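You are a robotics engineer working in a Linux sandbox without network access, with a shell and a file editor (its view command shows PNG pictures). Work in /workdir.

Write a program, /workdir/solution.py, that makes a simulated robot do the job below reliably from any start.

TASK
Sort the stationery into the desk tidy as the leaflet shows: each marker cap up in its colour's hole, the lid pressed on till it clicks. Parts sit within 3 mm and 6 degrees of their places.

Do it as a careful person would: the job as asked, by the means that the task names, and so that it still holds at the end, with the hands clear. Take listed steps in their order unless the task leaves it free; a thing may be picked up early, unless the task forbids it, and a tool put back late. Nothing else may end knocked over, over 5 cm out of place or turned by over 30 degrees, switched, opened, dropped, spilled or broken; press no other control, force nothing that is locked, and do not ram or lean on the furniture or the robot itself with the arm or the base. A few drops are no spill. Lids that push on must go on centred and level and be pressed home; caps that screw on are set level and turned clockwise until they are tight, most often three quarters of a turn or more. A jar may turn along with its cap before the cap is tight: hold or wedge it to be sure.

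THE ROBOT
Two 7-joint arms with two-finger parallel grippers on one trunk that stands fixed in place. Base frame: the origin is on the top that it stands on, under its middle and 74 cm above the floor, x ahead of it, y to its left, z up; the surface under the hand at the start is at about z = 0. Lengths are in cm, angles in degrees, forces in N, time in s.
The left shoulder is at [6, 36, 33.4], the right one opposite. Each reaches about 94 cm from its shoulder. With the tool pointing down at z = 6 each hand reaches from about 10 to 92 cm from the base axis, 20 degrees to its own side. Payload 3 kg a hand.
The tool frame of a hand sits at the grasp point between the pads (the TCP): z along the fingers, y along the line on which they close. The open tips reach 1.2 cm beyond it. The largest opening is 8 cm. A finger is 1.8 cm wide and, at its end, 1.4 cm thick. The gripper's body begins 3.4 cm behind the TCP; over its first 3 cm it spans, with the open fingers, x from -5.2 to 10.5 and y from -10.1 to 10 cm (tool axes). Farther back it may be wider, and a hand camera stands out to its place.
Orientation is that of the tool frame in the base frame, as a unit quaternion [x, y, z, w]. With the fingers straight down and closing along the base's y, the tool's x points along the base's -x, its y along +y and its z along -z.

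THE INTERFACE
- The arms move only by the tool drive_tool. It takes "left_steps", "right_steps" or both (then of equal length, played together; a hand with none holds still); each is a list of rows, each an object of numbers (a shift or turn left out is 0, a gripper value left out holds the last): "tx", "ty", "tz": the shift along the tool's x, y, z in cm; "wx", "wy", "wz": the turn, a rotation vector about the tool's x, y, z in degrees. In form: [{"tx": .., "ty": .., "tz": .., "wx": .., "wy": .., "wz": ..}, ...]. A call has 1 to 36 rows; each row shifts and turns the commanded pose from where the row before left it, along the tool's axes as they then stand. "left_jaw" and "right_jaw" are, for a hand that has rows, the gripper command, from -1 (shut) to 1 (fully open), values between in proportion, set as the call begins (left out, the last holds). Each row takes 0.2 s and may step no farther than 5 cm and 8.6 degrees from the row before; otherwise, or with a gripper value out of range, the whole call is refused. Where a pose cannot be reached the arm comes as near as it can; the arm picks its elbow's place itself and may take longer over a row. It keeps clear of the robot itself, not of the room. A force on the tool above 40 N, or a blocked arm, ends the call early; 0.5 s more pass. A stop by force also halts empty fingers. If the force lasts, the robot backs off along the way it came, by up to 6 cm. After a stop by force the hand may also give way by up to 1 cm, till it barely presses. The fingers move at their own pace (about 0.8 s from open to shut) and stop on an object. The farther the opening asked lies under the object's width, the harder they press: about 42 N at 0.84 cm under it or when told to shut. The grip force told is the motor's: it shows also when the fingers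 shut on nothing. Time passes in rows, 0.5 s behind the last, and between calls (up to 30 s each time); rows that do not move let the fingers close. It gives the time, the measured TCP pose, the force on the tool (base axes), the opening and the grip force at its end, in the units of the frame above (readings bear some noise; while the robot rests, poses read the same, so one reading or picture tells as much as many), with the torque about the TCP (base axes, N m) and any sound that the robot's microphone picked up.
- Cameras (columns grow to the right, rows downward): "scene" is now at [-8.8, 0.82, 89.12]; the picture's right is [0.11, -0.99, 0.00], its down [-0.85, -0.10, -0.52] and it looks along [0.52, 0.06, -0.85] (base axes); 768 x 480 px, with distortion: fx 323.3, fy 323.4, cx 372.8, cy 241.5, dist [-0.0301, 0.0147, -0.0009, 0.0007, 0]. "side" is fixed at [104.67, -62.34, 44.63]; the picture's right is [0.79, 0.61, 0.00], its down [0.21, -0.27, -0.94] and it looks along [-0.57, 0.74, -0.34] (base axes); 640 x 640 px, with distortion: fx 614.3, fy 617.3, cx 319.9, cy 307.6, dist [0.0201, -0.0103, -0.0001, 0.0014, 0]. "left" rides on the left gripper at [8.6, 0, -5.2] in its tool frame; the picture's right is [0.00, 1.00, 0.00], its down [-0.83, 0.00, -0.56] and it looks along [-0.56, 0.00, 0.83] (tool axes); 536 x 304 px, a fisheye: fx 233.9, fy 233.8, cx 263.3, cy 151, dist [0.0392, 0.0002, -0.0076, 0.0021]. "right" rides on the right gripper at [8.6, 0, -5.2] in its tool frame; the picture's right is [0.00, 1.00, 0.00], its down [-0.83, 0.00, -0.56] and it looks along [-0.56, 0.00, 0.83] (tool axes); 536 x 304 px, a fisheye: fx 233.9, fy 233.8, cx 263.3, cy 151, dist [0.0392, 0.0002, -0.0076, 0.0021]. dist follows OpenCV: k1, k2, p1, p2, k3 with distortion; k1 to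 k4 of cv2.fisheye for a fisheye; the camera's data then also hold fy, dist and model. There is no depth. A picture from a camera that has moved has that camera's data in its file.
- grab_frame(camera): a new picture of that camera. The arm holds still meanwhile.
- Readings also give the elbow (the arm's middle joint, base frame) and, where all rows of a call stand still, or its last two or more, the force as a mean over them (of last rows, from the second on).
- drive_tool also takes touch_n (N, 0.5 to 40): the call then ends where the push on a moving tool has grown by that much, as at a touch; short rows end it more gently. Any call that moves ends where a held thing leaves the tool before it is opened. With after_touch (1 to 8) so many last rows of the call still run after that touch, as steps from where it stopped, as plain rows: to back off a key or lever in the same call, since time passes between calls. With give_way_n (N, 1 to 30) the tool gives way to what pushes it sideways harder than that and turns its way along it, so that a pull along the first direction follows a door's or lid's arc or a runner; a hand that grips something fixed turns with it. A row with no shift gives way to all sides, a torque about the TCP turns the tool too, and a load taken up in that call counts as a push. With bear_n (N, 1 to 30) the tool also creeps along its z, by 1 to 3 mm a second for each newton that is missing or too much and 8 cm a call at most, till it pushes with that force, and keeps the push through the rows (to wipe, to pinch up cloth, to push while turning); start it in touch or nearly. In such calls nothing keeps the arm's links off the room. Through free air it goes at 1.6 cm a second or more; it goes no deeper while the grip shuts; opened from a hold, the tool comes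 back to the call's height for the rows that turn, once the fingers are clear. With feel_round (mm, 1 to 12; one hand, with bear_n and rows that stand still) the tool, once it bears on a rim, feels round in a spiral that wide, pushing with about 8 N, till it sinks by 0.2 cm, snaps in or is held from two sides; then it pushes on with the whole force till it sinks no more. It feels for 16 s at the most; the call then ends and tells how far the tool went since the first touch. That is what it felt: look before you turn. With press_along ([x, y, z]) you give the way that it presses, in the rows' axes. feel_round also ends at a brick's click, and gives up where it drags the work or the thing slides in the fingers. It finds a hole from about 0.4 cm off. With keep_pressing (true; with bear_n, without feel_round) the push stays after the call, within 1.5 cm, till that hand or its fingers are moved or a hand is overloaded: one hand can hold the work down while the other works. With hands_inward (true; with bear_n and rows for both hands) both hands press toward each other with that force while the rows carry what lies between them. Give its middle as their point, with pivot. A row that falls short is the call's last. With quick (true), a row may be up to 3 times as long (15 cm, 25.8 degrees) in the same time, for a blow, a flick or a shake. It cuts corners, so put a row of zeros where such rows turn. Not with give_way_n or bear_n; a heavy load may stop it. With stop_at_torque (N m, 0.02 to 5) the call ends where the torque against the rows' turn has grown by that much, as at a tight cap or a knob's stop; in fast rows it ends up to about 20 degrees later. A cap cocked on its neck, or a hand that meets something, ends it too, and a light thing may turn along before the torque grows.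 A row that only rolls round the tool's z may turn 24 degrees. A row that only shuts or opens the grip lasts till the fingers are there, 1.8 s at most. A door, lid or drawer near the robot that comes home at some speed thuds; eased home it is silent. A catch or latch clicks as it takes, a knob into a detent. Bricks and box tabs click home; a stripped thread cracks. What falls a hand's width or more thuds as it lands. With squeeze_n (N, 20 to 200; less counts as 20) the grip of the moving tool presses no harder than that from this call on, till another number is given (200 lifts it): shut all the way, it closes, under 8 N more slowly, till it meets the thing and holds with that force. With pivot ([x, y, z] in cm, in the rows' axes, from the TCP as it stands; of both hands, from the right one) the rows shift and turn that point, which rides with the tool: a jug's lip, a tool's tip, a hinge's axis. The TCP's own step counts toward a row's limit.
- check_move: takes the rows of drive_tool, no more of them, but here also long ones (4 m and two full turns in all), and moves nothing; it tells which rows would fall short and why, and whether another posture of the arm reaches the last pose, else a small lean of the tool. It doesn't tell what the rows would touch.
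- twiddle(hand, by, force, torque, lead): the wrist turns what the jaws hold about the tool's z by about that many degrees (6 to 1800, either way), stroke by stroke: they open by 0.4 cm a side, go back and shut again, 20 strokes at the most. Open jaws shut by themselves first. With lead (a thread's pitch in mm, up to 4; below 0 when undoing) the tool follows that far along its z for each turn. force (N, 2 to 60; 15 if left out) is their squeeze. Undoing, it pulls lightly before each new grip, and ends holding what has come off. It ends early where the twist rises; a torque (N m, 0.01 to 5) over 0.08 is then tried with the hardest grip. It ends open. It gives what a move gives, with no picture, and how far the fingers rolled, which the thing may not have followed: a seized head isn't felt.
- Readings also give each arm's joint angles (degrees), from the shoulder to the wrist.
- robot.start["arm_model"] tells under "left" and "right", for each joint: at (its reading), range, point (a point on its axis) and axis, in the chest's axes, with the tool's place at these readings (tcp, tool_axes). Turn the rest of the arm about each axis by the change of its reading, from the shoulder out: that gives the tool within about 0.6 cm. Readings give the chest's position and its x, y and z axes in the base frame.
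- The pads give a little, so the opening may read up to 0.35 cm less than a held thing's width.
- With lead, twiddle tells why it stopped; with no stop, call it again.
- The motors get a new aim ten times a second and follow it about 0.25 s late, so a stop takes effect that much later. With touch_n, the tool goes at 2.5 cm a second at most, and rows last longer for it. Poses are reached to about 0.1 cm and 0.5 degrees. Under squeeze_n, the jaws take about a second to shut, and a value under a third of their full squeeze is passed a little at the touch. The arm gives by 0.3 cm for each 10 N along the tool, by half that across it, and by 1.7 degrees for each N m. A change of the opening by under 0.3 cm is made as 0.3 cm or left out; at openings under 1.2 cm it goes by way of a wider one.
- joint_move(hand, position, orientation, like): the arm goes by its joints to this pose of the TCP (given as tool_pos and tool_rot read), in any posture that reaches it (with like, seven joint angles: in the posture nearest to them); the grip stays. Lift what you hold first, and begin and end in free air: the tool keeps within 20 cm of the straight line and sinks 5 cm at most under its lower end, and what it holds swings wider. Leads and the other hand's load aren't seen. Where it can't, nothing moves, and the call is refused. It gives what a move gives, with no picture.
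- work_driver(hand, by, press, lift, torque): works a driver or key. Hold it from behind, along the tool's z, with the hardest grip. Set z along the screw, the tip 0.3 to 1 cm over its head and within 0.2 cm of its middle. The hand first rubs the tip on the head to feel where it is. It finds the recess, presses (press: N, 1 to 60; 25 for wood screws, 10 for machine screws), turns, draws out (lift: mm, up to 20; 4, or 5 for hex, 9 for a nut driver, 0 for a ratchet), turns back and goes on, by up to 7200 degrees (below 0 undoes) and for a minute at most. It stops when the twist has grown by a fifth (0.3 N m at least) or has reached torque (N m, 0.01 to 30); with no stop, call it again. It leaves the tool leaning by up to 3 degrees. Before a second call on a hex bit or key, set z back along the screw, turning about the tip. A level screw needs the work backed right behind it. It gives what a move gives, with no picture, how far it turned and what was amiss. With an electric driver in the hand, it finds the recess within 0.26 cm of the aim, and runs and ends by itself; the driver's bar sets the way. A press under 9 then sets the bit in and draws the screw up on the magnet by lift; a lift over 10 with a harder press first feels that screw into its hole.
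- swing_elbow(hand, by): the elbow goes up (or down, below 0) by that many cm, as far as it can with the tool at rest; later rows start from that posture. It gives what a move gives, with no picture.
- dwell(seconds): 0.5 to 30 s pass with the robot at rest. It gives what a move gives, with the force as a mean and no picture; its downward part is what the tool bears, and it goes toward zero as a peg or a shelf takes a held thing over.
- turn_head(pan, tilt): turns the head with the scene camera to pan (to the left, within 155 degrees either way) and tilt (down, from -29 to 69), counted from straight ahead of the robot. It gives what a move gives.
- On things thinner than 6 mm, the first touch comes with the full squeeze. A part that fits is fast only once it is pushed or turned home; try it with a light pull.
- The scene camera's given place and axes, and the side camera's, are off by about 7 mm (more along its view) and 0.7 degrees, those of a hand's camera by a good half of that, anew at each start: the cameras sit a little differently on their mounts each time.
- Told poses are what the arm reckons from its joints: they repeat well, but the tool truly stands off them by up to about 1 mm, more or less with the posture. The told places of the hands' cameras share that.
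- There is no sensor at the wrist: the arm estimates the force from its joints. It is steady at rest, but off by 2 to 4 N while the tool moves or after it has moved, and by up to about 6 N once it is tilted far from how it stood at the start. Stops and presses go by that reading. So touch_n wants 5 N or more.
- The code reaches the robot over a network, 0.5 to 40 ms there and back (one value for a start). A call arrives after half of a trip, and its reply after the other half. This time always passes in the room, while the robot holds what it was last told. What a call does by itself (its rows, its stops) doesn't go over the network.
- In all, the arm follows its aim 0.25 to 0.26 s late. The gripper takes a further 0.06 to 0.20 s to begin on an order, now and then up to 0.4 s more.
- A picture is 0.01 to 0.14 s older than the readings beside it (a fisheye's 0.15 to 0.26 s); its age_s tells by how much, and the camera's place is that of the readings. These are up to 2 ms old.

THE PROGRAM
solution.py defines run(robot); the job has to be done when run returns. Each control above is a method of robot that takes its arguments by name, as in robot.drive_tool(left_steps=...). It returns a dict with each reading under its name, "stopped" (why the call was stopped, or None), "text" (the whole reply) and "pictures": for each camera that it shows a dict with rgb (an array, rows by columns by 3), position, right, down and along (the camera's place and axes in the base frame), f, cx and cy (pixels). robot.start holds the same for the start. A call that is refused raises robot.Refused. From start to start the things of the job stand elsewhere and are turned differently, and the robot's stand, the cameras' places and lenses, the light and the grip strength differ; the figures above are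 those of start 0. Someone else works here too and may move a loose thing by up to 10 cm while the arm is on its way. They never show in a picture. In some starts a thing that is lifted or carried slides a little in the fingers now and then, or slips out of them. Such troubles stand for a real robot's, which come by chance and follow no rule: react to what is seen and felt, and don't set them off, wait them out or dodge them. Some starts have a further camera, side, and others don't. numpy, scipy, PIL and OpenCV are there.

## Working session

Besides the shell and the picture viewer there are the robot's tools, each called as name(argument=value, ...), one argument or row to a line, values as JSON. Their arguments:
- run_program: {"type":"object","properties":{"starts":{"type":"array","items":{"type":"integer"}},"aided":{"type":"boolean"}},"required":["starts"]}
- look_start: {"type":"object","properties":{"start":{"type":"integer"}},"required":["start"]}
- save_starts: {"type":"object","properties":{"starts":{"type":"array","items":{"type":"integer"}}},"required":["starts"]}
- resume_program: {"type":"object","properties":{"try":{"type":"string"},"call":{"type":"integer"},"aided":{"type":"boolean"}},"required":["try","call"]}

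Start 0 reads:
time: 0.0
left_tool_pos: [60.39, 26.69, 29.25]
left_tool_rot: [0.0, 1.0, 0.0, 0.0]
left_wrist_force: [0.0, 0.0, 0.0]
left_wrist_torque: [0.0, 0.0, 0.0]
left_opening: 8.01
left_gripper_force: 0.1
left_joint angles: [6.8, 3.1, 2.9, 120.8, -0.2, 56.1, 9.9]
left_elbow: [15.8, 34.4, 64.5]
right_tool_pos: [58.52, -22.92, 29.25]
right_tool_rot: [0.0, 1.0, 0.0, 0.0]
right_wrist_force: [0.0, 0.0, 0.0]
right_wrist_torque: [0.0, 0.0, 0.0]
right_opening: 8.01
right_gripper_force: 0.1
right_joint angles: [9.2, 1.3, 4.8, 123.0, -0.1, 55.7, 14.1]
right_elbow: [14.69, -33.89, 64.79]
chest position: [-0.01, -0.01, 33.39]
chest axes: [[1.0, 0.0, 0.0], [0.0, 1.0, 0.0], [0.0, 0.0, 1.0]]
head pan, tilt: [6.5, 58.6]
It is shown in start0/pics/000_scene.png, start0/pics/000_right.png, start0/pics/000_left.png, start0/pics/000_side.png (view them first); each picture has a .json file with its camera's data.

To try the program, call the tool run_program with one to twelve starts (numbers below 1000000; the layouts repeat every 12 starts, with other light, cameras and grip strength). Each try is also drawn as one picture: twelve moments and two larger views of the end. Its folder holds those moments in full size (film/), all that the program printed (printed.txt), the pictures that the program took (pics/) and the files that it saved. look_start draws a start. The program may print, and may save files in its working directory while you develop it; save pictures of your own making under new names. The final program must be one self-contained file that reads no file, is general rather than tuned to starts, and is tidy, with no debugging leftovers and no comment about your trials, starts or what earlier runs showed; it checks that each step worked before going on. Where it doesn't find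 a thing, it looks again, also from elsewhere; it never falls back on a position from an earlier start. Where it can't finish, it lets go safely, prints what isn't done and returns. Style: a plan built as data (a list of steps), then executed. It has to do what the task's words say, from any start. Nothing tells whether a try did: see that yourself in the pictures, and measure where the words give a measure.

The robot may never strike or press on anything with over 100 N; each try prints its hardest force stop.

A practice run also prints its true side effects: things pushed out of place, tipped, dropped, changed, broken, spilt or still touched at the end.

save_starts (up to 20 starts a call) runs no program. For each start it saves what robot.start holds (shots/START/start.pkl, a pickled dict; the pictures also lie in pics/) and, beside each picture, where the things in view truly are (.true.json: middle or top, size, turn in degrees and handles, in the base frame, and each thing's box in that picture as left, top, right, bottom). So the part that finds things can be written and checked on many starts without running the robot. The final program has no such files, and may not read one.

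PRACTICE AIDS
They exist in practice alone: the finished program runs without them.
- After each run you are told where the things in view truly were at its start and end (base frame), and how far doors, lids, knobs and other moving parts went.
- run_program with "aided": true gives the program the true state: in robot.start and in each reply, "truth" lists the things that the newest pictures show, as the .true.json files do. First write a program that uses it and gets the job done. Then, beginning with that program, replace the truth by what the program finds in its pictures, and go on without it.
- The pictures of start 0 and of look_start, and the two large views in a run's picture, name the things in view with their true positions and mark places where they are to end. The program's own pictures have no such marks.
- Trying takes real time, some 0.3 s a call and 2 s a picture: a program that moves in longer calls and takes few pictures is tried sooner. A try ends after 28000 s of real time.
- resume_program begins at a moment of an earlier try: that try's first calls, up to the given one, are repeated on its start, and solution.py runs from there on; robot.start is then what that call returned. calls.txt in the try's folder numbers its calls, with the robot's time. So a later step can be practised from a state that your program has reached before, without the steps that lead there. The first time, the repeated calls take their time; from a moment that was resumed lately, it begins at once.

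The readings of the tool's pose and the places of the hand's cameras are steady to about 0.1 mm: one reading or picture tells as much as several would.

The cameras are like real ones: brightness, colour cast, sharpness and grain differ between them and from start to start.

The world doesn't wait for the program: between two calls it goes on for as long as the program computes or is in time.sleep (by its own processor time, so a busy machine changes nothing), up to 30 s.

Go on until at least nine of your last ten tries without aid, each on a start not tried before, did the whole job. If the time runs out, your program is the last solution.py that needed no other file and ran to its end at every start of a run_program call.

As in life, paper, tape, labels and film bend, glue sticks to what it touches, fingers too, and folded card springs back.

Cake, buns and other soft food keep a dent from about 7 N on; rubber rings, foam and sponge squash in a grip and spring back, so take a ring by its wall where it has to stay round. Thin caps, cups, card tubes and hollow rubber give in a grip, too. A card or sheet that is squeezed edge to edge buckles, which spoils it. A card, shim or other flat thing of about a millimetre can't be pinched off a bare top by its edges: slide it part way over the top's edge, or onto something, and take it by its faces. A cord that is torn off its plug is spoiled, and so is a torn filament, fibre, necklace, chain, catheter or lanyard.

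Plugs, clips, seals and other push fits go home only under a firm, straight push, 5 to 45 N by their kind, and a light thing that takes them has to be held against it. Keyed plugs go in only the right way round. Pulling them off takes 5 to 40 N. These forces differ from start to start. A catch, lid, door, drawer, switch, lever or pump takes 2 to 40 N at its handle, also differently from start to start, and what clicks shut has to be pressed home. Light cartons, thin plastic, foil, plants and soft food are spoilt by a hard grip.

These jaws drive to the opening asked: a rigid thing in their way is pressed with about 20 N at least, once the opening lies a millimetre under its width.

```bash
cd /workdir; ls -laR . | head -50; for f in start0/pics/*.json; do echo $f; cat $f; echo; done; nproc; python3 -V
```

```text
.:
total 16
drwxr-xr-x  4 agent agent 4096 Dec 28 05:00 .
drwxr-xr-x 22 root  root  4096 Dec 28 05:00 ..
drwxr-xr-x  2 agent agent 4096 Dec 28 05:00 pics
drwxr-xr-x  3 agent agent 4096 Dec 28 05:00 start0

./pics:
total 8
drwxr-xr-x 2 agent agent 4096 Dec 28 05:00 .
drwxr-xr-x 4 agent agent 4096 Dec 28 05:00 ..

./start0:
total 12
drwxr-xr-x 3 agent agent 4096 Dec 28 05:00 .
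drwxr-xr-x 4 agent agent 4096 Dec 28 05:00 ..
drwxr-xr-x 2 agent agent 4096 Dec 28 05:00 pics

./start0/pics:
total 1488
drwxr-xr-x 2 agent agent   4096 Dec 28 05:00 .
drwxr-xr-x 3 agent agent   4096 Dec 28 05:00 ..
-rw-r--r-- 1 agent agent    265 Jan  1  1970 000_left.json
-rw-r--r-- 1 agent agent 242746 Jan  1  1970 000_left.png
-rw-r--r-- 1 agent agent    268 Jan  1  1970 000_right.json
-rw-r--r-- 1 agent agent 260774 Jan  1  1970 000_right.png
-rw-r--r-- 1 agent agent    272 Jan  1  1970 000_scene.json
-rw-r--r-- 1 agent agent 478024 Jan  1  1970 000_scene.png
-rw-r--r-- 1 agent agent    275 Jan  1  1970 000_side.json
-rw-r--r-- 1 agent agent 508258 Jan  1  1970 000_side.png
start0/pics/000_left.json
{"position": [51.71, 26.77, 34.45], "right": [-0.0011, 1.0, 0.0], "down": [0.8262, 0.0009, 0.5633], "along": [0.5633, 0.0006, -0.8262], "f": 233.9, "cx": 263.3, "cy": 151.0, "fy": 233.8, "dist": [0.0392, 0.0002, -0.0076, 0.0021], "model": "fisheye", "age_s": 0.172}
start0/pics/000_right.json
{"position": [49.9, -22.9, 34.48], "right": [-0.0012, 1.0, -0.0002], "down": [0.8261, 0.0011, 0.5636], "along": [0.5636, 0.0005, -0.8261], "f": 233.9, "cx": 263.3, "cy": 151.0, "fy": 233.8, "dist": [0.0392, 0.0002, -0.0076, 0.0021], "model": "fisheye", "age_s": 0.234}
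start0/pics/000_scene.json
{"position": [-8.8, 0.82, 89.12], "right": [0.1128, -0.9936, 0.0], "down": [-0.8485, -0.0963, -0.5204], "along": [0.5171, 0.0587, -0.8539], "f": 323.3, "cx": 372.8, "cy": 241.5, "fy": 323.4, "dist": [-0.0301, 0.0147, -0.0009, 0.0007, 0], "model": "radial", "age_s": 0.033}
start0/pics/000_side.json
{"position": [104.67, -62.34, 44.63], "right": [0.7912, 0.6116, 0.0], "down": [0.2106, -0.2725, -0.9388], "along": [-0.5742, 0.7428, -0.3444], "f": 614.3, "cx": 319.9, "cy": 307.6, "fy": 617.3, "dist": [0.0201, -0.0103, -0.0001, 0.0014, 0], "model": "radial", "age_s": 0.045}
2
Python 3.13.15
```

View /workdir/start0/pics/000_scene.png

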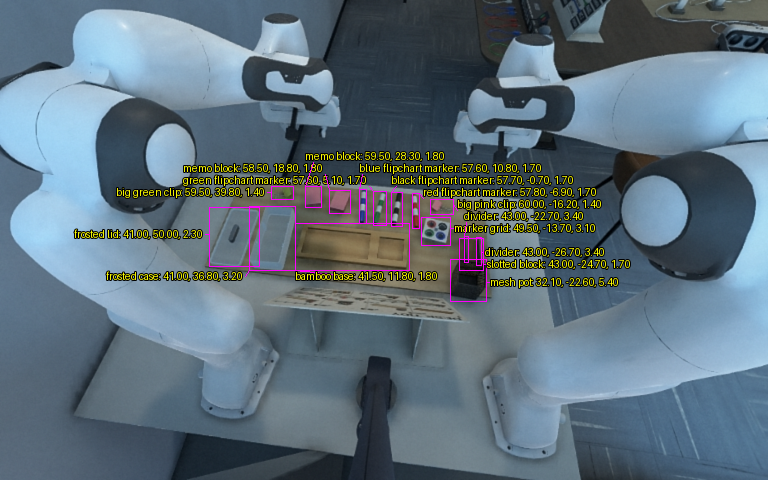

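View /workdir/start0/pics/000_right.png

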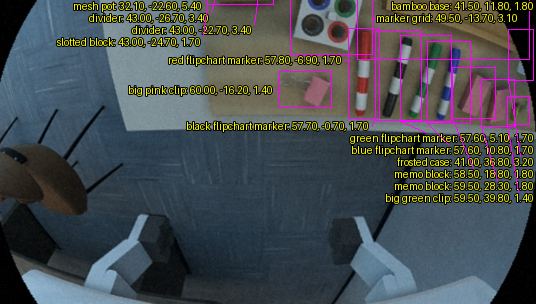

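View /workdir/start0/pics/000_left.png

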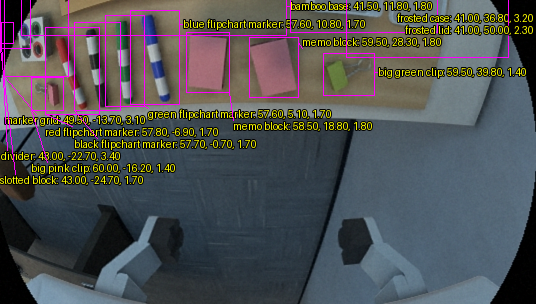

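View /workdir/start0/pics/000_side.png

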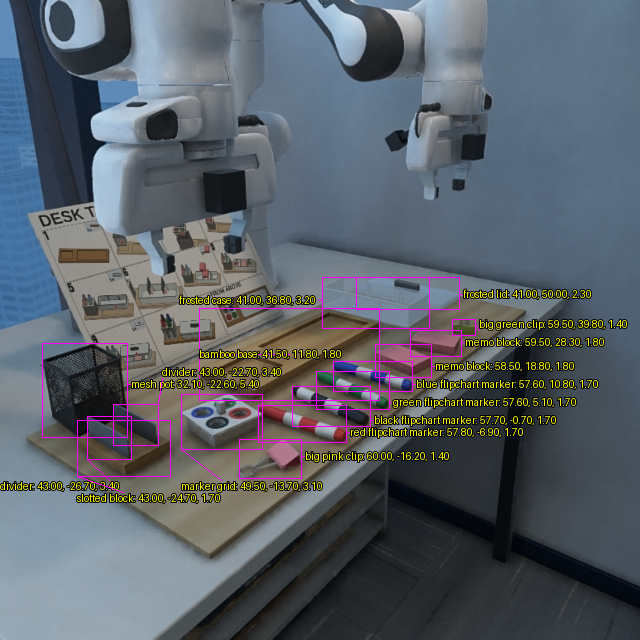

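save_starts(
  starts=[0,1,2,3,4,5,6,7,8,9,10,11],
)

```text
shots/0: start.pkl, pics/000_scene.true.json, pics/000_right.true.json, pics/000_left.true.json, pics/000_side.true.json
shots/1: start.pkl, pics/000_scene.true.json, pics/000_right.true.json, pics/000_left.true.json, pics/000_side.true.json
shots/2: start.pkl, pics/000_scene.true.json, pics/000_right.true.json, pics/000_left.true.json, pics/000_side.true.json
shots/3: start.pkl, pics/000_scene.true.json, pics/000_right.true.json, pics/000_left.true.json, pics/000_side.true.json
shots/4: start.pkl, pics/000_scene.true.json, pics/000_right.true.json, pics/000_left.true.json, pics/000_side.true.json
shots/5: start.pkl, pics/000_scene.true.json, pics/000_right.true.json, pics/000_left.true.json, pics/000_side.true.json
shots/6: start.pkl, pics/000_scene.true.json, pics/000_right.true.json, pics/000_left.true.json, pics/000_side.true.json
shots/7: start.pkl, pics/000_scene.true.json, pics/000_right.true.json, pics/000_left.true.json, pics/000_side.true.json
shots/8: start.pkl, pics/000_scene.true.json, pics/000_right.true.json, pics/000_left.true.json, pics/000_side.true.json
shots/9: start.pkl, pics/000_scene.true.json, pics/000_right.true.json, pics/000_left.true.json, pics/000_side.true.json
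shots/10: start.pkl, pics/000_scene.true.json, pics/000_right.true.json, pics/000_left.true.json, pics/000_side.true.json
shots/11: start.pkl, pics/000_scene.true.json, pics/000_right.true.json, pics/000_left.true.json, pics/000_side.true.json
```

```bash
cd /workdir; ls -R shots | head -40; cat shots/0/pics/000_scene.true.json; python3 -c "
import pickle
s=pickle.load(open('shots/0/start.pkl','rb'))
for k,v in s.items():
    if k=='pictures':
        for c,p in v.items(): print(c,{a:(b if a!='rgb' else b.shape) for a,b in p.items()})
    else: print(k,v)
"; pip list 2>/dev/null; free -g
```

```text
shots:
0
1
10
11
2
3
4
5
6
7
8
9

shots/0:
pics
start.pkl

shots/0/pics:
000_left.json
000_left.png
000_left.true.json
000_right.json
000_right.png
000_right.true.json
000_scene.json
000_scene.png
000_scene.true.json
000_side.json
000_side.png
000_side.true.json

shots/1:
pics
start.pkl

shots/1/pics:
000_left.json
000_left.png
000_left.true.json
{"time_s": 0.0, "things": [{"name": "bamboo base", "centre": [41.5, 11.8, 1.8], "size": [34.0, 12.0, 1.8], "yaw": 90.0, "tilt": 0, "foot_top_z": [0.9, 2.7], "box": [295, 223, 409, 270]}, {"name": "mesh pot", "centre": [32.1, -22.6, 5.4], "size": [7.6, 7.6, 9.0], "yaw": 175.0, "tilt": 0, "foot_top_z": [0.9, 9.9], "box": [450, 259, 486, 301]}, {"name": "marker grid", "centre": [49.5, -13.7, 3.1], "size": [7.8, 7.8, 4.4], "yaw": 170.0, "tilt": 0, "foot_top_z": [0.9, 5.3], "box": [421, 217, 450, 245]}, {"name": "red flipchart marker", "centre": [57.8, -6.9, 1.7], "size": [1.7, 1.7, 13.5], "yaw": 96.0, "tilt": 90, "foot_top_z": [0.9, 2.6], "box": [412, 193, 419, 228]}, {"name": "black flipchart marker", "centre": [57.7, -0.7, 1.7], "size": [1.7, 1.7, 13.5], "yaw": -94.0, "tilt": 90, "foot_top_z": [0.9, 2.6], "box": [391, 192, 402, 226]},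 {"name": "green flipchart marker", "centre": [57.6, 5.1, 1.7], "size": [1.7, 1.7, 13.5], "yaw": 83.0, "tilt": 90, "foot_top_z": [0.9, 2.6], "box": [373, 191, 386, 225]}, {"name": "blue flipchart marker", "centre": [57.6, 10.8, 1.7], "size": [1.7, 1.7, 13.5], "yaw": 94.0, "tilt": 90, "foot_top_z": [0.9, 2.6], "box": [359, 189, 366, 223]}, {"name": "frosted case", "centre": [41.0, 36.8, 3.2], "size": [20.4, 9.2, 4.6], "yaw": -178.0, "tilt": 0, "foot_top_z": [0.9, 5.5], "box": [249, 206, 295, 270]}, {"name": "divider", "centre": [43.0, -26.7, 3.4], "size": [0.2, 8.5, 3.9], "yaw": 90.0, "tilt": 0, "foot_top_z": [1.4, 5.3], "box": [476, 237, 481, 265]}, {"name": "memo block", "centre": [58.5, 18.8, 1.8], "size": [5.1, 7.6, 1.7], "yaw": 81.0, "tilt": 0, "foot_top_z": [0.9, 2.6], "box": [329, 190, 350, 213]}, {"name": "divider", "centre": [43.0, -22.7, 3.4], "size": [0.2, 8.5, 3.9], "yaw": 90.0, "tilt": 0, "foot_top_z": [1.4, 5.3], "box": [464, 236, 468, 262]}, {"name": "memo block", "centre": [59.5, 28.3, 1.8], "size": [5.1, 7.6, 1.7], "yaw": 104.0, "tilt": 0, "foot_top_z": [0.9, 2.6], "box": [305, 186, 321, 207]}, {"name": "big pink clip", "centre": [60.0, -16.2, 1.4], "size": [4.1, 7.1, 1.6], "yaw": 160.0, "tilt": 5, "foot_top_z": [0.3, 2.5], "box": [430, 199, 453, 214]}, {"name": "big green clip", "centre": [59.5, 39.8, 1.4], "size": [4.1, 7.1, 1.6], "yaw": 25.0, "tilt": 5, "foot_top_z": [0.3, 2.5], "box": [271, 186, 293, 199]}, {"name": "frosted lid", "centre": [41.0, 50.0, 2.3], "size": [21.1, 9.9, 2.8], "yaw": 180.0, "tilt": 0, "foot_top_z": [0.9, 3.8], "box": [209, 207, 259, 266]}, {"name": "slotted block", "centre": [43.0, -24.7, 1.7], "size": [6.8, 10.0, 1.6], "yaw": 90.0, "tilt": 0, "foot_top_z": [0.9, 2.5], "box": [459, 238, 483, 270]}]}stopped None
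text time: 0.0
left_tool_pos: [60.39, 26.69, 29.25]
left_tool_rot: [0.0, 1.0, 0.0, 0.0]
left_wrist_force: [0.0, 0.0, 0.0]
left_wrist_torque: [0.0, 0.0, 0.0]
left_opening: 8.01
left_gripper_force: 0.1
left_joint angles: [6.8, 3.1, 2.9, 120.8, -0.2, 56.1, 9.9]
left_elbow: [15.8, 34.4, 64.5]
right_tool_pos: [58.52, -22.92, 29.25]
right_tool_rot: [0.0, 1.0, 0.0, 0.0]
right_wrist_force: [0.0, 0.0, 0.0]
right_wrist_torque: [0.0, 0.0, 0.0]
right_opening: 8.01
right_gripper_force: 0.1
right_joint angles: [9.2, 1.3, 4.8, 123.0, -0.1, 55.7, 14.1]
right_elbow: [14.69, -33.89, 64.79]
chest position: [-0.01, -0.01, 33.39]
chest axes: [[1.0, 0.0, 0.0], [0.0, 1.0, 0.0], [0.0, 0.0, 1.0]]
head pan, tilt: [6.5, 58.6]
time 0.0
left_tool_pos [60.39, 26.69, 29.25]
left_tool_rot [0.0, 1.0, 0.0, 0.0]
left_wrist_force [0.0, 0.0, 0.0]
left_wrist_torque [0.0, 0.0, 0.0]
left_opening 8.01
left_gripper_force 0.1
left_joint angles [6.8, 3.1, 2.9, 120.8, -0.2, 56.1, 9.9]
left_elbow [15.8, 34.4, 64.5]
right_tool_pos [58.52, -22.92, 29.25]
right_tool_rot [0.0, 1.0, 0.0, 0.0]
right_wrist_force [0.0, 0.0, 0.0]
right_wrist_torque [0.0, 0.0, 0.0]
right_opening 8.01
right_gripper_force 0.1
right_joint angles [9.2, 1.3, 4.8, 123.0, -0.1, 55.7, 14.1]
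right_elbow [14.69, -33.89, 64.79]
chest position [-0.01, -0.01, 33.39]
chest axes [[1.0, 0.0, 0.0], [0.0, 1.0, 0.0], [0.0, 0.0, 1.0]]
head pan, tilt [6.5, 58.6]
scene {'position': array([-8.8 ,  0.82, 89.12]), 'right': array([ 0.1128, -0.9936,  0.    ]), 'down': array([-0.8485, -0.0963, -0.5204]), 'along': array([ 0.5171,  0.0587, -0.8539]), 'f': 323.3, 'cx': 372.8, 'cy': 241.5, 'fy': 323.4, 'dist': array([-0.0301,  0.0147, -0.0009,  0.0007,  0.    ]), 'model': 'radial', 'age_s': 0.033, 'rgb': (480, 768, 3)}
right {'position': array([ 49.9 , -22.9 ,  34.48]), 'right': array([-1.2e-03,  1.0e+00, -2.0e-04]), 'down': array([0.8261, 0.0011, 0.5636]), 'along': array([ 5.636e-01,  5.000e-04, -8.261e-01]), 'f': 233.9, 'cx': 263.3, 'cy': 151.0, 'fy': 233.8, 'dist': array([ 0.0392,  0.0002, -0.0076,  0.0021]), 'model': 'fisheye', 'age_s': 0.234, 'rgb': (304, 536, 3)}
left {'position': array([51.71, 26.77, 34.45]), 'right': array([-0.0011,  1.    ,  0.    ]), 'down': array([0.8262, 0.0009, 0.5633]), 'along': array([ 5.633e-01,  6.000e-04, -8.262e-01]), 'f': 233.9, 'cx': 263.3, 'cy': 151.0, 'fy': 233.8, 'dist': array([ 0.0392,  0.0002, -0.0076,  0.0021]), 'model': 'fisheye', 'age_s': 0.172, 'rgb': (304, 536, 3)}
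side {'position': array([104.67, -62.34,  44.63]), 'right': array([0.7912, 0.6116, 0.    ]), 'down': array([ 0.2106, -0.2725, -0.9388]), 'along': array([-0.5742,  0.7428, -0.3444]), 'f': 614.3, 'cx': 319.9, 'cy': 307.6, 'fy': 617.3, 'dist': array([ 0.0201, -0.0103, -0.0001,  0.0014,  0.    ]), 'model': 'radial', 'age_s': 0.045, 'rgb': (640, 640, 3)}
arm_model {'left': {'at': [6.82, 3.05, 2.92, 120.84, -0.18, 56.12, 9.85], 'range': [[-164.0, 164.0], [-99.0, 99.0], [-164.0, 164.0], [6.0, 174.0], [-164.0, 164.0], [-33.0, 179.0], [-209.0, 119.0]], 'point': [[6.0, 36.0, 0.0], [6.0, 36.0, 0.0], [7.67, 35.8, 31.56], [15.79, 34.41, 31.12], [51.74, 28.2, 16.56], [51.74, 28.2, 16.56], [60.4, 26.69, 5.86]], 'axis': [[0.0, 0.0, -1.0], [0.1188, 0.9929, 0.0], [-0.0529, 0.0063, -0.9986], [0.1691, 0.9856, -0.0027], [-0.8179, 0.1419, 0.5575], [0.1709, 0.9853, -0.0001], [0.0002, 0.0, 1.0]], 'slides': [False, False, False, False, False, False, False], 'tcp': [60.4, 26.69, -4.14], 'tool_axes': [[-1.0, -0.0003, 0.0002], [-0.0003, 1.0, 0.0], [-0.0002, 0.0, -1.0]]}, 'right': {'at': [9.23, 1.32, 4.77, 123.02, -0.14, 55.69, 14.07], 'range': [[-164.0, 164.0], [-99.0, 99.0], [-164.0, 164.0], [6.0, 174.0], [-164.0, 164.0], [-33.0, 179.0], [-209.0, 119.0]], 'point': [[6.0, -36.0, 0.0], [6.0, -36.0, 0.0], [6.72, -35.88, 31.6], [14.72, -33.89, 31.41], [50.0, -25.06, 16.56], [50.0, -25.06, 16.56], [58.53, -22.92, 5.86]], 'axis': [[0.0, 0.0, 1.0], [-0.1604, 0.9871, 0.0], [0.0227, 0.0037, 0.9997], [-0.242, 0.9703, 0.0019], [0.801, 0.2009, -0.564], [-0.2433, 0.9699, -0.0001], [-0.0003, -0.0002, -1.0]], 'slides': [False, False, False, False, False, False, False], 'tcp': [58.52, -22.92, -4.14], 'tool_axes': [[-1.0, -0.0002, 0.0003], [-0.0002, 1.0, -0.0002], [-0.0003, -0.0002, -1.0]]}}
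               total        used        free      shared  buff/cache   available
Mem:               3           0           3           0           0           3
Swap:              0           0           0
```

```bash
cd /workdir; python3 -c "
import json,glob,pickle
for s in range(12):
    T={}
    st=pickle.load(open(f'shots/{s}/start.pkl','rb'))
    print('=== ',s, st['left_tool_pos'], st['right_tool_pos'], st['head pan, tilt'], list(st['pictures']))
    for f in glob.glob(f'shots/{s}/pics/*.true.json'):
        for t in json.load(open(f))['things']:
            T[(t['name'],tuple(t['centre']))]=t
    for k in sorted(T):
        t=T[k]; print('  ',t['name'],t['centre'],t['size'],t['yaw'],t['tilt'],t['foot_top_z'], {a:b for a,b in t.items() if a not in ('name','centre','size','yaw','tilt','foot_top_z','box')} or '')
"; python3 -c "
import cv2,scipy,numpy,PIL;print(cv2.__version__,scipy.__version__,numpy.__version__,PIL.__version__)
import importlib
for m in ['matplotlib','torch','sklearn','skimage','numba']:
    try: importlib.import_module(m); print(m,'ok')
    except Exception as e: print(m,'no')
"; which gcc g++ cc
```

```text
===  0 [60.39, 26.69, 29.25] [58.52, -22.92, 29.25] [6.5, 58.6] ['scene', 'right', 'left', 'side']
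   bamboo base [41.5, 11.8, 1.8] [34.0, 12.0, 1.8] 90.0 0 [0.9, 2.7] 
   big green clip [59.5, 39.8, 1.4] [4.1, 7.1, 1.6] 25.0 5 [0.3, 2.5] 
   big pink clip [60.0, -16.2, 1.4] [4.1, 7.1, 1.6] 160.0 5 [0.3, 2.5] 
   black flipchart marker [57.7, -0.7, 1.7] [1.7, 1.7, 13.5] -94.0 90 [0.9, 2.6] 
   blue flipchart marker [57.6, 10.8, 1.7] [1.7, 1.7, 13.5] 94.0 90 [0.9, 2.6] 
   divider [43.0, -26.7, 3.4] [0.2, 8.5, 3.9] 90.0 0 [1.4, 5.3] 
   divider [43.0, -22.7, 3.4] [0.2, 8.5, 3.9] 90.0 0 [1.4, 5.3] 
   frosted case [41.0, 36.8, 3.2] [20.4, 9.2, 4.6] -178.0 0 [0.9, 5.5] 
   frosted lid [41.0, 50.0, 2.3] [21.1, 9.9, 2.8] 180.0 0 [0.9, 3.8] 
   green flipchart marker [57.6, 5.1, 1.7] [1.7, 1.7, 13.5] 83.0 90 [0.9, 2.6] 
   marker grid [49.5, -13.7, 3.1] [7.8, 7.8, 4.4] 170.0 0 [0.9, 5.3] 
   memo block [58.5, 18.8, 1.8] [5.1, 7.6, 1.7] 81.0 0 [0.9, 2.6] 
   memo block [59.5, 28.3, 1.8] [5.1, 7.6, 1.7] 104.0 0 [0.9, 2.6] 
   mesh pot [32.1, -22.6, 5.4] [7.6, 7.6, 9.0] 175.0 0 [0.9, 9.9] 
   red flipchart marker [57.8, -6.9, 1.7] [1.7, 1.7, 13.5] 96.0 90 [0.9, 2.6] 
   slotted block [43.0, -24.7, 1.7] [6.8, 10.0, 1.6] 90.0 0 [0.9, 2.5] 
===  1 [60.68, 31.46, 27.6] [62.66, -20.73, 28.59] [4.4, 57.2] ['scene', 'right', 'left', 'side']
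   bamboo base [46.5, 11.8, 1.8] [34.0, 12.0, 1.8] 90.0 0 [0.9, 2.7] 
   big green clip [64.5, 39.8, 1.4] [4.1, 7.1, 1.6] 25.0 5 [0.3, 2.5] 
   big pink clip [65.0, -16.2, 1.4] [4.1, 7.1, 1.6] 160.0 5 [0.3, 2.5] 
   black flipchart marker [62.7, -0.7, 1.7] [1.7, 1.7, 13.5] -94.0 90 [0.9, 2.6] 
   blue flipchart marker [62.6, 10.8, 1.7] [1.7, 1.7, 13.5] 94.0 90 [0.9, 2.6] 
   divider [48.0, -26.7, 3.4] [0.2, 8.5, 3.9] 90.0 0 [1.4, 5.3] 
   divider [48.0, -22.7, 3.4] [0.2, 8.5, 3.9] 90.0 0 [1.4, 5.3] 
   frosted case [46.0, 36.8, 3.2] [20.4, 9.2, 4.6] -178.0 0 [0.9, 5.5] 
   frosted lid [46.0, 50.0, 2.3] [21.1, 9.9, 2.8] 180.0 0 [0.9, 3.8] 
   green flipchart marker [62.6, 5.1, 1.7] [1.7, 1.7, 13.5] 83.0 90 [0.9, 2.6] 
   marker grid [54.5, -13.7, 3.1] [7.8, 7.8, 4.4] 170.0 0 [0.9, 5.3] 
   memo block [63.5, 18.8, 1.8] [5.1, 7.6, 1.7] 81.0 0 [0.9, 2.6] 
   memo block [63.6, 29.3, 1.8] [5.1, 7.6, 1.7] 145.0 0 [0.9, 2.6] 
   mesh pot [41.5, -11.7, 5.4] [7.6, 7.6, 9.0] 86.0 0 [0.9, 9.9] 
   red flipchart marker [62.8, -6.9, 1.7] [1.7, 1.7, 13.5] 96.0 90 [0.9, 2.6] 
   slotted block [48.0, -24.7, 1.7] [6.8, 10.0, 1.6] 90.0 0 [0.9, 2.5] 
===  2 [46.14, 31.73, 29.98] [69.39, -36.07, 24.11] [20.0, 59.0] ['scene', 'right', 'left', 'side']
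   bamboo base [46.5, 16.8, 1.8] [34.0, 12.0, 1.8] 90.0 0 [0.9, 2.7] 
   big green clip [64.5, 44.8, 1.4] [4.1, 7.1, 1.6] 25.0 5 [0.3, 2.5] 
   big pink clip [65.0, -11.2, 1.4] [4.1, 7.1, 1.6] 160.0 5 [0.3, 2.5] 
   black flipchart marker [62.7, 4.3, 1.7] [1.7, 1.7, 13.5] -94.0 90 [0.9, 2.6] 
   blue flipchart marker [62.6, 15.8, 1.7] [1.7, 1.7, 13.5] 94.0 90 [0.9, 2.6] 
   divider [48.0, -21.7, 3.4] [0.2, 8.5, 3.9] 90.0 0 [1.4, 5.3] 
   divider [48.0, -17.7, 3.4] [0.2, 8.5, 3.9] 90.0 0 [1.4, 5.3] 
   frosted case [46.0, 41.8, 3.2] [20.4, 9.2, 4.6] -178.0 0 [0.9, 5.5] 
   frosted lid [46.0, 55.0, 2.3] [21.1, 9.9, 2.8] 180.0 0 [0.9, 3.8] 
   green flipchart marker [62.6, 10.1, 1.7] [1.7, 1.7, 13.5] 83.0 90 [0.9, 2.6] 
   marker grid [54.5, -8.7, 3.1] [7.8, 7.8, 4.4] 170.0 0 [0.9, 5.3] 
   memo block [60.8, 21.7, 1.8] [5.1, 7.6, 1.7] 96.0 0 [0.9, 2.6] 
   memo block [67.3, 34.1, 1.8] [5.1, 7.6, 1.7] -134.0 0 [0.9, 2.6] 
   mesh pot [42.5, -8.2, 5.4] [7.6, 7.6, 9.0] 98.0 0 [0.9, 9.9] 
   red flipchart marker [62.8, -1.9, 1.7] [1.7, 1.7, 13.5] 96.0 90 [0.9, 2.6] 
   stationery board [52.5, 17.8, 0.5] [87.0, 36.0, 0.9] 90.0 0 [0.0, 0.9] 
===  3 [53.35, 27.18, 29.61] [65.11, -18.98, 33.5] [18.0, 58.3] ['scene', 'right', 'left', 'side']
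   bamboo base [46.5, 11.8, 1.8] [34.0, 12.0, 1.8] 90.0 0 [0.9, 2.7] 
   big green clip [64.5, 39.8, 1.4] [4.1, 7.1, 1.6] 25.0 5 [0.3, 2.5] 
   big pink clip [65.0, -16.2, 1.4] [4.1, 7.1, 1.6] 160.0 5 [0.3, 2.5] 
   black flipchart marker [62.7, -0.7, 1.7] [1.7, 1.7, 13.5] -94.0 90 [0.9, 2.6] 
   blue flipchart marker [62.6, 10.8, 1.7] [1.7, 1.7, 13.5] 94.0 90 [0.9, 2.6] 
   divider [48.0, -26.7, 3.4] [0.2, 8.5, 3.9] 90.0 0 [1.4, 5.3] 
   divider [48.0, -22.7, 3.4] [0.2, 8.5, 3.9] 90.0 0 [1.4, 5.3] 
   frosted case [46.0, 36.8, 3.2] [20.4, 9.2, 4.6] -178.0 0 [0.9, 5.5] 
   frosted lid [46.0, 50.0, 2.3] [21.1, 9.9, 2.8] 180.0 0 [0.9, 3.8] 
   green flipchart marker [62.6, 5.1, 1.7] [1.7, 1.7, 13.5] 83.0 90 [0.9, 2.6] 
   marker grid [54.5, -13.7, 3.1] [7.8, 7.8, 4.4] 170.0 0 [0.9, 5.3] 
   memo block [63.5, 18.8, 1.8] [5.1, 7.6, 1.7] 81.0 0 [0.9, 2.6] 
   memo block [64.5, 28.3, 1.8] [5.1, 7.6, 1.7] 104.0 0 [0.9, 2.6] 
   mesh pot [34.9, -19.2, 5.4] [7.6, 7.6, 9.0] 107.0 0 [0.9, 9.9] 
   red flipchart marker [62.8, -6.9, 1.7] [1.7, 1.7, 13.5] 96.0 90 [0.9, 2.6] 
   stationery board [52.5, 12.8, 0.5] [87.0, 36.0, 0.9] 90.0 0 [0.0, 0.9] 
===  4 [50.95, 21.28, 32.81] [58.64, -16.43, 27.57] [15.3, 52.5] ['scene', 'right', 'left', 'side']
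   bamboo base [46.5, 11.8, 1.8] [34.0, 12.0, 1.8] 90.0 0 [0.9, 2.7] 
   big green clip [64.5, 39.8, 1.4] [4.1, 7.1, 1.6] 25.0 5 [0.3, 2.5] 
   big pink clip [65.0, -16.2, 1.4] [4.1, 7.1, 1.6] 160.0 5 [0.3, 2.5] 
   black flipchart marker [62.7, -0.7, 1.7] [1.7, 1.7, 13.5] -94.0 90 [0.9, 2.6] 
   blue flipchart marker [62.6, 10.8, 1.7] [1.7, 1.7, 13.5] 94.0 90 [0.9, 2.6] 
   divider [48.0, -26.7, 3.4] [0.2, 8.5, 3.9] 90.0 0 [1.4, 5.3] 
   divider [48.0, -22.7, 3.4] [0.2, 8.5, 3.9] 90.0 0 [1.4, 5.3] 
   frosted case [46.0, 36.8, 3.2] [20.4, 9.2, 4.6] -178.0 0 [0.9, 5.5] 
   frosted lid [46.0, 50.0, 2.3] [21.1, 9.9, 2.8] 180.0 0 [0.9, 3.8] 
   green flipchart marker [62.6, 5.1, 1.7] [1.7, 1.7, 13.5] 83.0 90 [0.9, 2.6] 
   marker grid [54.5, -13.7, 3.1] [7.8, 7.8, 4.4] 170.0 0 [0.9, 5.3] 
   memo block [64.5, 28.3, 1.8] [5.1, 7.6, 1.7] 104.0 0 [0.9, 2.6] 
   memo block [67.2, 19.2, 1.8] [5.1, 7.6, 1.7] -91.0 0 [0.9, 2.6] 
   mesh pot [40.3, -14.1, 5.4] [7.6, 7.6, 9.0] -163.0 0 [0.9, 9.9] 
   red flipchart marker [62.8, -6.9, 1.7] [1.7, 1.7, 13.5] 96.0 90 [0.9, 2.6] 
   slotted block [48.0, -24.7, 1.7] [6.8, 10.0, 1.6] 90.0 0 [0.9, 2.5] 
===  5 [56.53, 28.46, 35.51] [51.72, -15.15, 33.22] [7.8, 54.3] ['scene', 'right', 'left', 'side']
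   bamboo base [46.5, 11.8, 1.8] [34.0, 12.0, 1.8] 90.0 0 [0.9, 2.7] 
   big green clip [68.7, 42.3, 1.2] [4.1, 7.1, 1.6] 75.0 4 [0.2, 2.2] 
   big pink clip [65.0, -16.2, 1.4] [4.1, 7.1, 1.6] 160.0 5 [0.3, 2.5] 
   black flipchart marker [62.7, -0.6, 1.7] [1.7, 1.7, 13.5] -94.0 90 [0.9, 2.6] 
   blue flipchart marker [62.6, 10.9, 1.7] [1.7, 1.7, 13.5] 94.0 90 [0.9, 2.6] 
   divider [48.0, -26.7, 3.4] [0.2, 8.5, 3.9] 90.0 0 [1.4, 5.3] 
   divider [48.0, -22.7, 3.4] [0.2, 8.5, 3.9] 90.0 0 [1.4, 5.3] 
   frosted case [46.0, 36.8, 3.2] [20.4, 9.2, 4.6] -178.0 0 [0.9, 5.5] 
   frosted lid [46.0, 50.0, 2.3] [21.1, 9.9, 2.8] -180.0 0 [0.9, 3.8] 
   green flipchart marker [62.6, 5.1, 1.7] [1.7, 1.7, 13.5] 83.0 90 [0.9, 2.6] 
   marker grid [54.5, -13.7, 3.1] [7.8, 7.8, 4.4] 170.0 0 [0.9, 5.3] 
   memo block [64.5, 24.1, 1.8] [5.1, 7.6, 1.7] -74.0 0 [0.9, 2.6] 
   memo block [65.2, 32.1, 1.8] [5.1, 7.6, 1.7] 101.0 0 [0.9, 2.6] 
   mesh pot [42.5, -13.2, 5.4] [7.6, 7.6, 9.0] 98.0 0 [0.9, 9.9] 
   red flipchart marker [62.8, -6.9, 1.7] [1.7, 1.7, 13.5] 96.0 90 [0.9, 2.6] 
   slotted block [48.0, -24.7, 1.7] [6.8, 10.0, 1.6] 90.0 0 [0.9, 2.5] 
===  6 [50.48, 31.47, 34.68] [57.48, -15.9, 28.54] [14.3, 56.3] ['scene', 'right', 'left', 'side']
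   bamboo base [46.5, 11.8, 1.8] [34.0, 12.0, 1.8] 90.0 0 [0.9, 2.7] 
   big green clip [64.5, 39.8, 1.4] [4.1, 7.1, 1.6] 25.0 5 [0.3, 2.5] 
   big pink clip [65.0, -16.2, 1.4] [4.1, 7.1, 1.6] 160.0 5 [0.3, 2.5] 
   black flipchart marker [62.7, -0.7, 1.7] [1.7, 1.7, 13.5] -94.0 90 [0.9, 2.6] 
   blue flipchart marker [62.6, 10.8, 1.7] [1.7, 1.7, 13.5] 94.0 90 [0.9, 2.6] 
   divider [48.0, -26.7, 3.4] [0.2, 8.5, 3.9] 90.0 0 [1.4, 5.3] 
   divider [48.0, -22.7, 3.4] [0.2, 8.5, 3.9] 90.0 0 [1.4, 5.3] 
   frosted case [46.0, 36.8, 3.2] [20.4, 9.2, 4.6] -178.0 0 [0.9, 5.5] 
   frosted lid [46.0, 50.0, 2.3] [21.1, 9.9, 2.8] 180.0 0 [0.9, 3.8] 
   green flipchart marker [62.6, 5.1, 1.7] [1.7, 1.7, 13.5] 83.0 90 [0.9, 2.6] 
   marker grid [54.5, -13.7, 3.1] [7.8, 7.8, 4.4] 170.0 0 [0.9, 5.3] 
   memo block [64.5, 28.3, 1.8] [5.1, 7.6, 1.7] 104.0 0 [0.9, 2.6] 
   memo block [65.7, 20.4, 1.8] [5.1, 7.6, 1.7] 87.0 0 [0.9, 2.6] 
   mesh pot [42.5, -13.2, 5.4] [7.6, 7.6, 9.0] 98.0 0 [0.9, 9.9] 
   red flipchart marker [62.8, -6.9, 1.7] [1.7, 1.7, 13.5] 96.0 90 [0.9, 2.6] 
   slotted block [48.0, -24.7, 1.7] [6.8, 10.0, 1.6] 90.0 0 [0.9, 2.5] 
===  7 [47.74, 29.75, 34.86] [53.23, -10.08, 32.03] [13.4, 54.9] ['scene', 'right', 'left', 'side']
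   bamboo base [45.0, 15.3, 1.8] [34.0, 12.0, 1.8] -103.0 0 [0.9, 2.7] 
   big green clip [64.5, 44.9, 1.4] [4.1, 7.1, 1.6] 25.0 5 [0.3, 2.5] 
   big pink clip [65.0, -11.2, 1.4] [4.1, 7.1, 1.6] 160.0 5 [0.3, 2.5] 
   black flipchart marker [62.7, 4.4, 1.7] [1.7, 1.7, 13.5] -94.0 90 [0.9, 2.6] 
   blue flipchart marker [62.6, 15.9, 1.7] [1.7, 1.7, 13.5] 94.0 90 [0.9, 2.6] 
   divider [48.0, -21.7, 3.4] [0.2, 8.5, 3.9] 90.0 0 [1.4, 5.3] 
   divider [48.0, -17.7, 3.4] [0.2, 8.5, 3.9] 90.0 0 [1.4, 5.3] 
   frosted case [46.0, 41.8, 3.2] [20.4, 9.2, 4.6] -178.0 0 [0.9, 5.5] 
   frosted lid [46.0, 55.0, 2.3] [21.1, 9.9, 2.8] -180.0 0 [0.9, 3.8] 
   green flipchart marker [62.6, 10.1, 1.7] [1.7, 1.7, 13.5] 83.0 90 [0.9, 2.6] 
   marker grid [54.5, -8.7, 3.1] [7.8, 7.8, 4.4] 170.0 0 [0.9, 5.3] 
   memo block [67.7, 23.6, 1.8] [5.1, 7.6, 1.7] -3.0 0 [0.9, 2.6] 
   memo block [69.2, 34.1, 1.8] [5.1, 7.6, 1.7] -172.0 0 [0.9, 2.6] 
   mesh pot [42.5, -8.2, 5.4] [7.6, 7.6, 9.0] 98.0 0 [0.9, 9.9] 
   red flipchart marker [62.8, -1.9, 1.7] [1.7, 1.7, 13.5] 96.0 90 [0.9, 2.6] 
   slotted block [48.0, -19.7, 1.7] [6.8, 10.0, 1.6] 90.0 0 [0.9, 2.5] 
===  8 [50.81, 23.61, 30.99] [56.02, -12.16, 34.64] [10.6, 56.6] ['scene', 'right', 'left', 'side']
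   bamboo base [46.5, 11.8, 1.8] [34.0, 12.0, 1.8] 90.0 0 [0.9, 2.7] 
   big green clip [64.5, 39.8, 1.4] [4.1, 7.1, 1.6] 25.0 5 [0.3, 2.5] 
   big pink clip [65.0, -16.2, 1.4] [4.1, 7.1, 1.6] 160.0 5 [0.3, 2.5] 
   black flipchart marker [62.7, -0.7, 1.7] [1.7, 1.7, 13.5] -94.0 90 [0.9, 2.6] 
   blue flipchart marker [62.6, 10.8, 1.7] [1.7, 1.7, 13.5] 94.0 90 [0.9, 2.6] 
   divider [48.0, -26.7, 3.4] [0.2, 8.5, 3.9] 90.0 0 [1.4, 5.3] 
   divider [48.0, -22.7, 3.4] [0.2, 8.5, 3.9] 90.0 0 [1.4, 5.3] 
   frosted case [46.0, 36.8, 3.2] [20.4, 9.2, 4.6] -178.0 0 [0.9, 5.5] 
   frosted lid [36.0, 50.5, 2.3] [21.1, 9.9, 2.8] 179.0 0 [0.9, 3.8] 
   green flipchart marker [62.6, 5.1, 1.7] [1.7, 1.7, 13.5] 83.0 90 [0.9, 2.6] 
   marker grid [54.5, -13.7, 3.1] [7.8, 7.8, 4.4] 170.0 0 [0.9, 5.3] 
   memo block [59.8, 24.0, 1.8] [5.1, 7.6, 1.7] -163.0 0 [0.9, 2.6] 
   memo block [68.1, 19.0, 1.8] [5.1, 7.6, 1.7] -7.0 0 [0.9, 2.6] 
   mesh pot [42.5, -13.2, 5.4] [7.6, 7.6, 9.0] 98.0 0 [0.9, 9.9] 
   red flipchart marker [62.8, -6.9, 1.7] [1.7, 1.7, 13.5] 96.0 90 [0.9, 2.6] 
   stationery board [52.5, 12.8, 0.5] [87.0, 36.0, 0.9] 90.0 0 [0.0, 0.9] 
===  9 [49.2, 24.04, 26.13] [61.23, -16.19, 30.98] [9.4, 56.7] ['scene', 'right', 'left', 'side']
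   bamboo base [46.5, 11.8, 1.8] [34.0, 12.0, 1.8] 90.0 0 [0.9, 2.7] 
   big green clip [64.5, 39.8, 1.4] [4.1, 7.1, 1.6] 25.0 5 [0.3, 2.5] 
   big pink clip [65.0, -16.2, 1.4] [4.1, 7.1, 1.6] 160.0 5 [0.3, 2.5] 
   black flipchart marker [62.7, -0.7, 1.7] [1.7, 1.7, 13.5] -94.0 90 [0.9, 2.6] 
   blue flipchart marker [62.6, 10.8, 1.7] [1.7, 1.7, 13.5] 94.0 90 [0.9, 2.6] 
   divider [48.0, -26.7, 3.4] [0.2, 8.5, 3.9] 90.0 0 [1.4, 5.3] 
   divider [48.0, -22.7, 3.4] [0.2, 8.5, 3.9] 90.0 0 [1.4, 5.3] 
   frosted case [46.0, 36.8, 3.2] [20.4, 9.2, 4.6] -178.0 0 [0.9, 5.5] 
   frosted lid [46.0, 50.0, 2.3] [21.1, 9.9, 2.8] 180.0 0 [0.9, 3.8] 
   green flipchart marker [62.6, 5.1, 1.7] [1.7, 1.7, 13.5] 83.0 90 [0.9, 2.6] 
   marker grid [54.5, -13.7, 3.1] [7.8, 7.8, 4.4] 170.0 0 [0.9, 5.3] 
   memo block [56.8, 26.4, 1.8] [5.1, 7.6, 1.7] -177.0 0 [0.9, 2.6] 
   memo block [69.5, 27.6, 1.8] [5.1, 7.6, 1.7] 166.0 0 [0.9, 2.6] 
   mesh pot [37.1, -14.5, 5.4] [7.6, 7.6, 9.0] 21.0 0 [0.9, 9.9] 
   red flipchart marker [62.8, -6.9, 1.7] [1.7, 1.7, 13.5] 96.0 90 [0.9, 2.6] 
   stationery board [52.5, 12.8, 0.5] [87.0, 36.0, 0.9] 90.0 0 [0.0, 0.9] 
===  10 [52.9, 27.26, 33.32] [62.62, -18.44, 30.27] [17.6, 58.9] ['scene', 'right', 'left', 'side']
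   bamboo base [46.5, 11.8, 1.8] [34.0, 12.0, 1.8] 90.0 0 [0.9, 2.7] 
   big green clip [64.5, 39.8, 1.4] [4.1, 7.1, 1.6] 25.0 5 [0.3, 2.5] 
   big pink clip [65.0, -16.2, 1.4] [4.1, 7.1, 1.6] 160.0 5 [0.3, 2.5] 
   black flipchart marker [62.7, -0.7, 1.7] [1.7, 1.7, 13.5] -94.0 90 [0.9, 2.6] 
   blue flipchart marker [62.6, 10.8, 1.7] [1.7, 1.7, 13.5] 94.0 90 [0.9, 2.6] 
   divider [48.0, -26.7, 3.4] [0.2, 8.5, 3.9] 90.0 0 [1.4, 5.3] 
   divider [48.0, -22.7, 3.4] [0.2, 8.5, 3.9] 90.0 0 [1.4, 5.3] 
   frosted case [46.0, 36.8, 3.2] [20.4, 9.2, 4.6] -178.0 0 [0.9, 5.5] 
   frosted lid [46.0, 50.0, 2.3] [21.1, 9.9, 2.8] -180.0 0 [0.9, 3.8] 
   green flipchart marker [62.6, 5.1, 1.7] [1.7, 1.7, 13.5] 83.0 90 [0.9, 2.6] 
   marker grid [54.5, -13.7, 3.1] [7.8, 7.8, 4.4] 170.0 0 [0.9, 5.3] 
   memo block [63.5, 18.8, 1.8] [5.1, 7.6, 1.7] 81.0 0 [0.9, 2.6] 
   memo block [66.5, 28.1, 1.8] [5.1, 7.6, 1.7] 76.0 0 [0.9, 2.6] 
   mesh pot [33.4, -16.0, 5.3] [7.6, 7.6, 9.0] 157.0 11 [-0.1, 10.6] 
   red flipchart marker [62.8, -6.9, 1.7] [1.7, 1.7, 13.5] 96.0 90 [0.9, 2.6] 
   slotted block [48.0, -24.7, 1.7] [6.8, 10.0, 1.6] 90.0 0 [0.9, 2.5] 
===  11 [52.76, 23.56, 26.59] [63.64, -16.74, 27.59] [12.0, 57.4] ['scene', 'right', 'left', 'side']
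   bamboo base [41.5, 11.8, 1.8] [34.0, 12.0, 1.8] 90.0 0 [0.9, 2.7] 
   big green clip [59.5, 39.8, 1.4] [4.1, 7.1, 1.6] 25.0 5 [0.3, 2.5] 
   big pink clip [60.0, -16.2, 1.4] [4.1, 7.1, 1.6] 160.0 5 [0.3, 2.5] 
   black flipchart marker [57.7, -0.7, 1.7] [1.7, 1.7, 13.5] -94.0 90 [0.9, 2.6] 
   blue flipchart marker [57.6, 10.8, 1.7] [1.7, 1.7, 13.5] 94.0 90 [0.9, 2.6] 
   divider [43.0, -26.7, 3.4] [0.2, 8.5, 3.9] 90.0 0 [1.4, 5.3] 
   divider [43.0, -22.7, 3.4] [0.2, 8.5, 3.9] 90.0 0 [1.4, 5.3] 
   frosted case [41.0, 36.8, 3.2] [20.4, 9.2, 4.6] -178.0 0 [0.9, 5.5] 
   frosted lid [41.0, 50.0, 2.3] [21.1, 9.9, 2.8] 180.0 0 [0.9, 3.8] 
   green flipchart marker [57.6, 5.1, 1.7] [1.7, 1.7, 13.5] 83.0 90 [0.9, 2.6] 
   marker grid [49.5, -13.7, 3.1] [7.8, 7.8, 4.4] 170.0 0 [0.9, 5.3] 
   memo block [58.5, 18.8, 1.8] [5.1, 7.6, 1.7] 81.0 0 [0.9, 2.6] 
   memo block [63.4, 29.2, 1.8] [5.1, 7.6, 1.7] -107.0 0 [0.9, 2.6] 
   mesh pot [35.1, -12.1, 5.4] [7.6, 7.6, 9.0] -59.0 0 [0.9, 9.9] 
   red flipchart marker [57.8, -6.9, 1.7] [1.7, 1.7, 13.5] 96.0 90 [0.9, 2.6] 
   stationery board [47.5, 12.8, 0.5] [87.0, 36.0, 0.9] 90.0 0 [0.0, 0.9] 
4.12.0 1.16.1 2.3.5 12.3.0
matplotlib no
torch no
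sklearn no
skimage no
numba nowhich: no gcc in (/usr/local/sbin:/usr/local/bin:/usr/sbin:/usr/bin:/sbin:/bin)
which: no g++ in (/usr/local/sbin:/usr/local/bin:/usr/sbin:/usr/bin:/sbin:/bin)
which: no cc in (/usr/local/sbin:/usr/local/bin:/usr/sbin:/usr/bin:/sbin:/bin)
```

```bash
cd /workdir; python3 -c "
import cv2,numpy as np
ims=[cv2.imread(f'shots/{s}/pics/000_side.png') for s in range(12)]
print([i.shape for i in ims])
ims=[cv2.resize(i,(480,480)) for i in ims]
cv2.imwrite('/tmp/a.png',np.vstack([np.hstack(ims[i*4:i*4+4]) for i in range(3)]))
ims=[cv2.imread(f'shots/{s}/pics/000_scene.png')[100:400,150:620] for s in range(12)]
cv2.imwrite('/tmp/b.png',np.vstack([np.hstack(ims[i*4:i*4+4]) for i in range(3)]))
"
```

```text
[(640, 640, 3), (640, 640, 3), (640, 640, 3), (640, 640, 3), (640, 640, 3), (640, 640, 3), (640, 640, 3), (640, 640, 3), (640, 640, 3), (640, 640, 3), (640, 640, 3), (640, 640, 3)]
```

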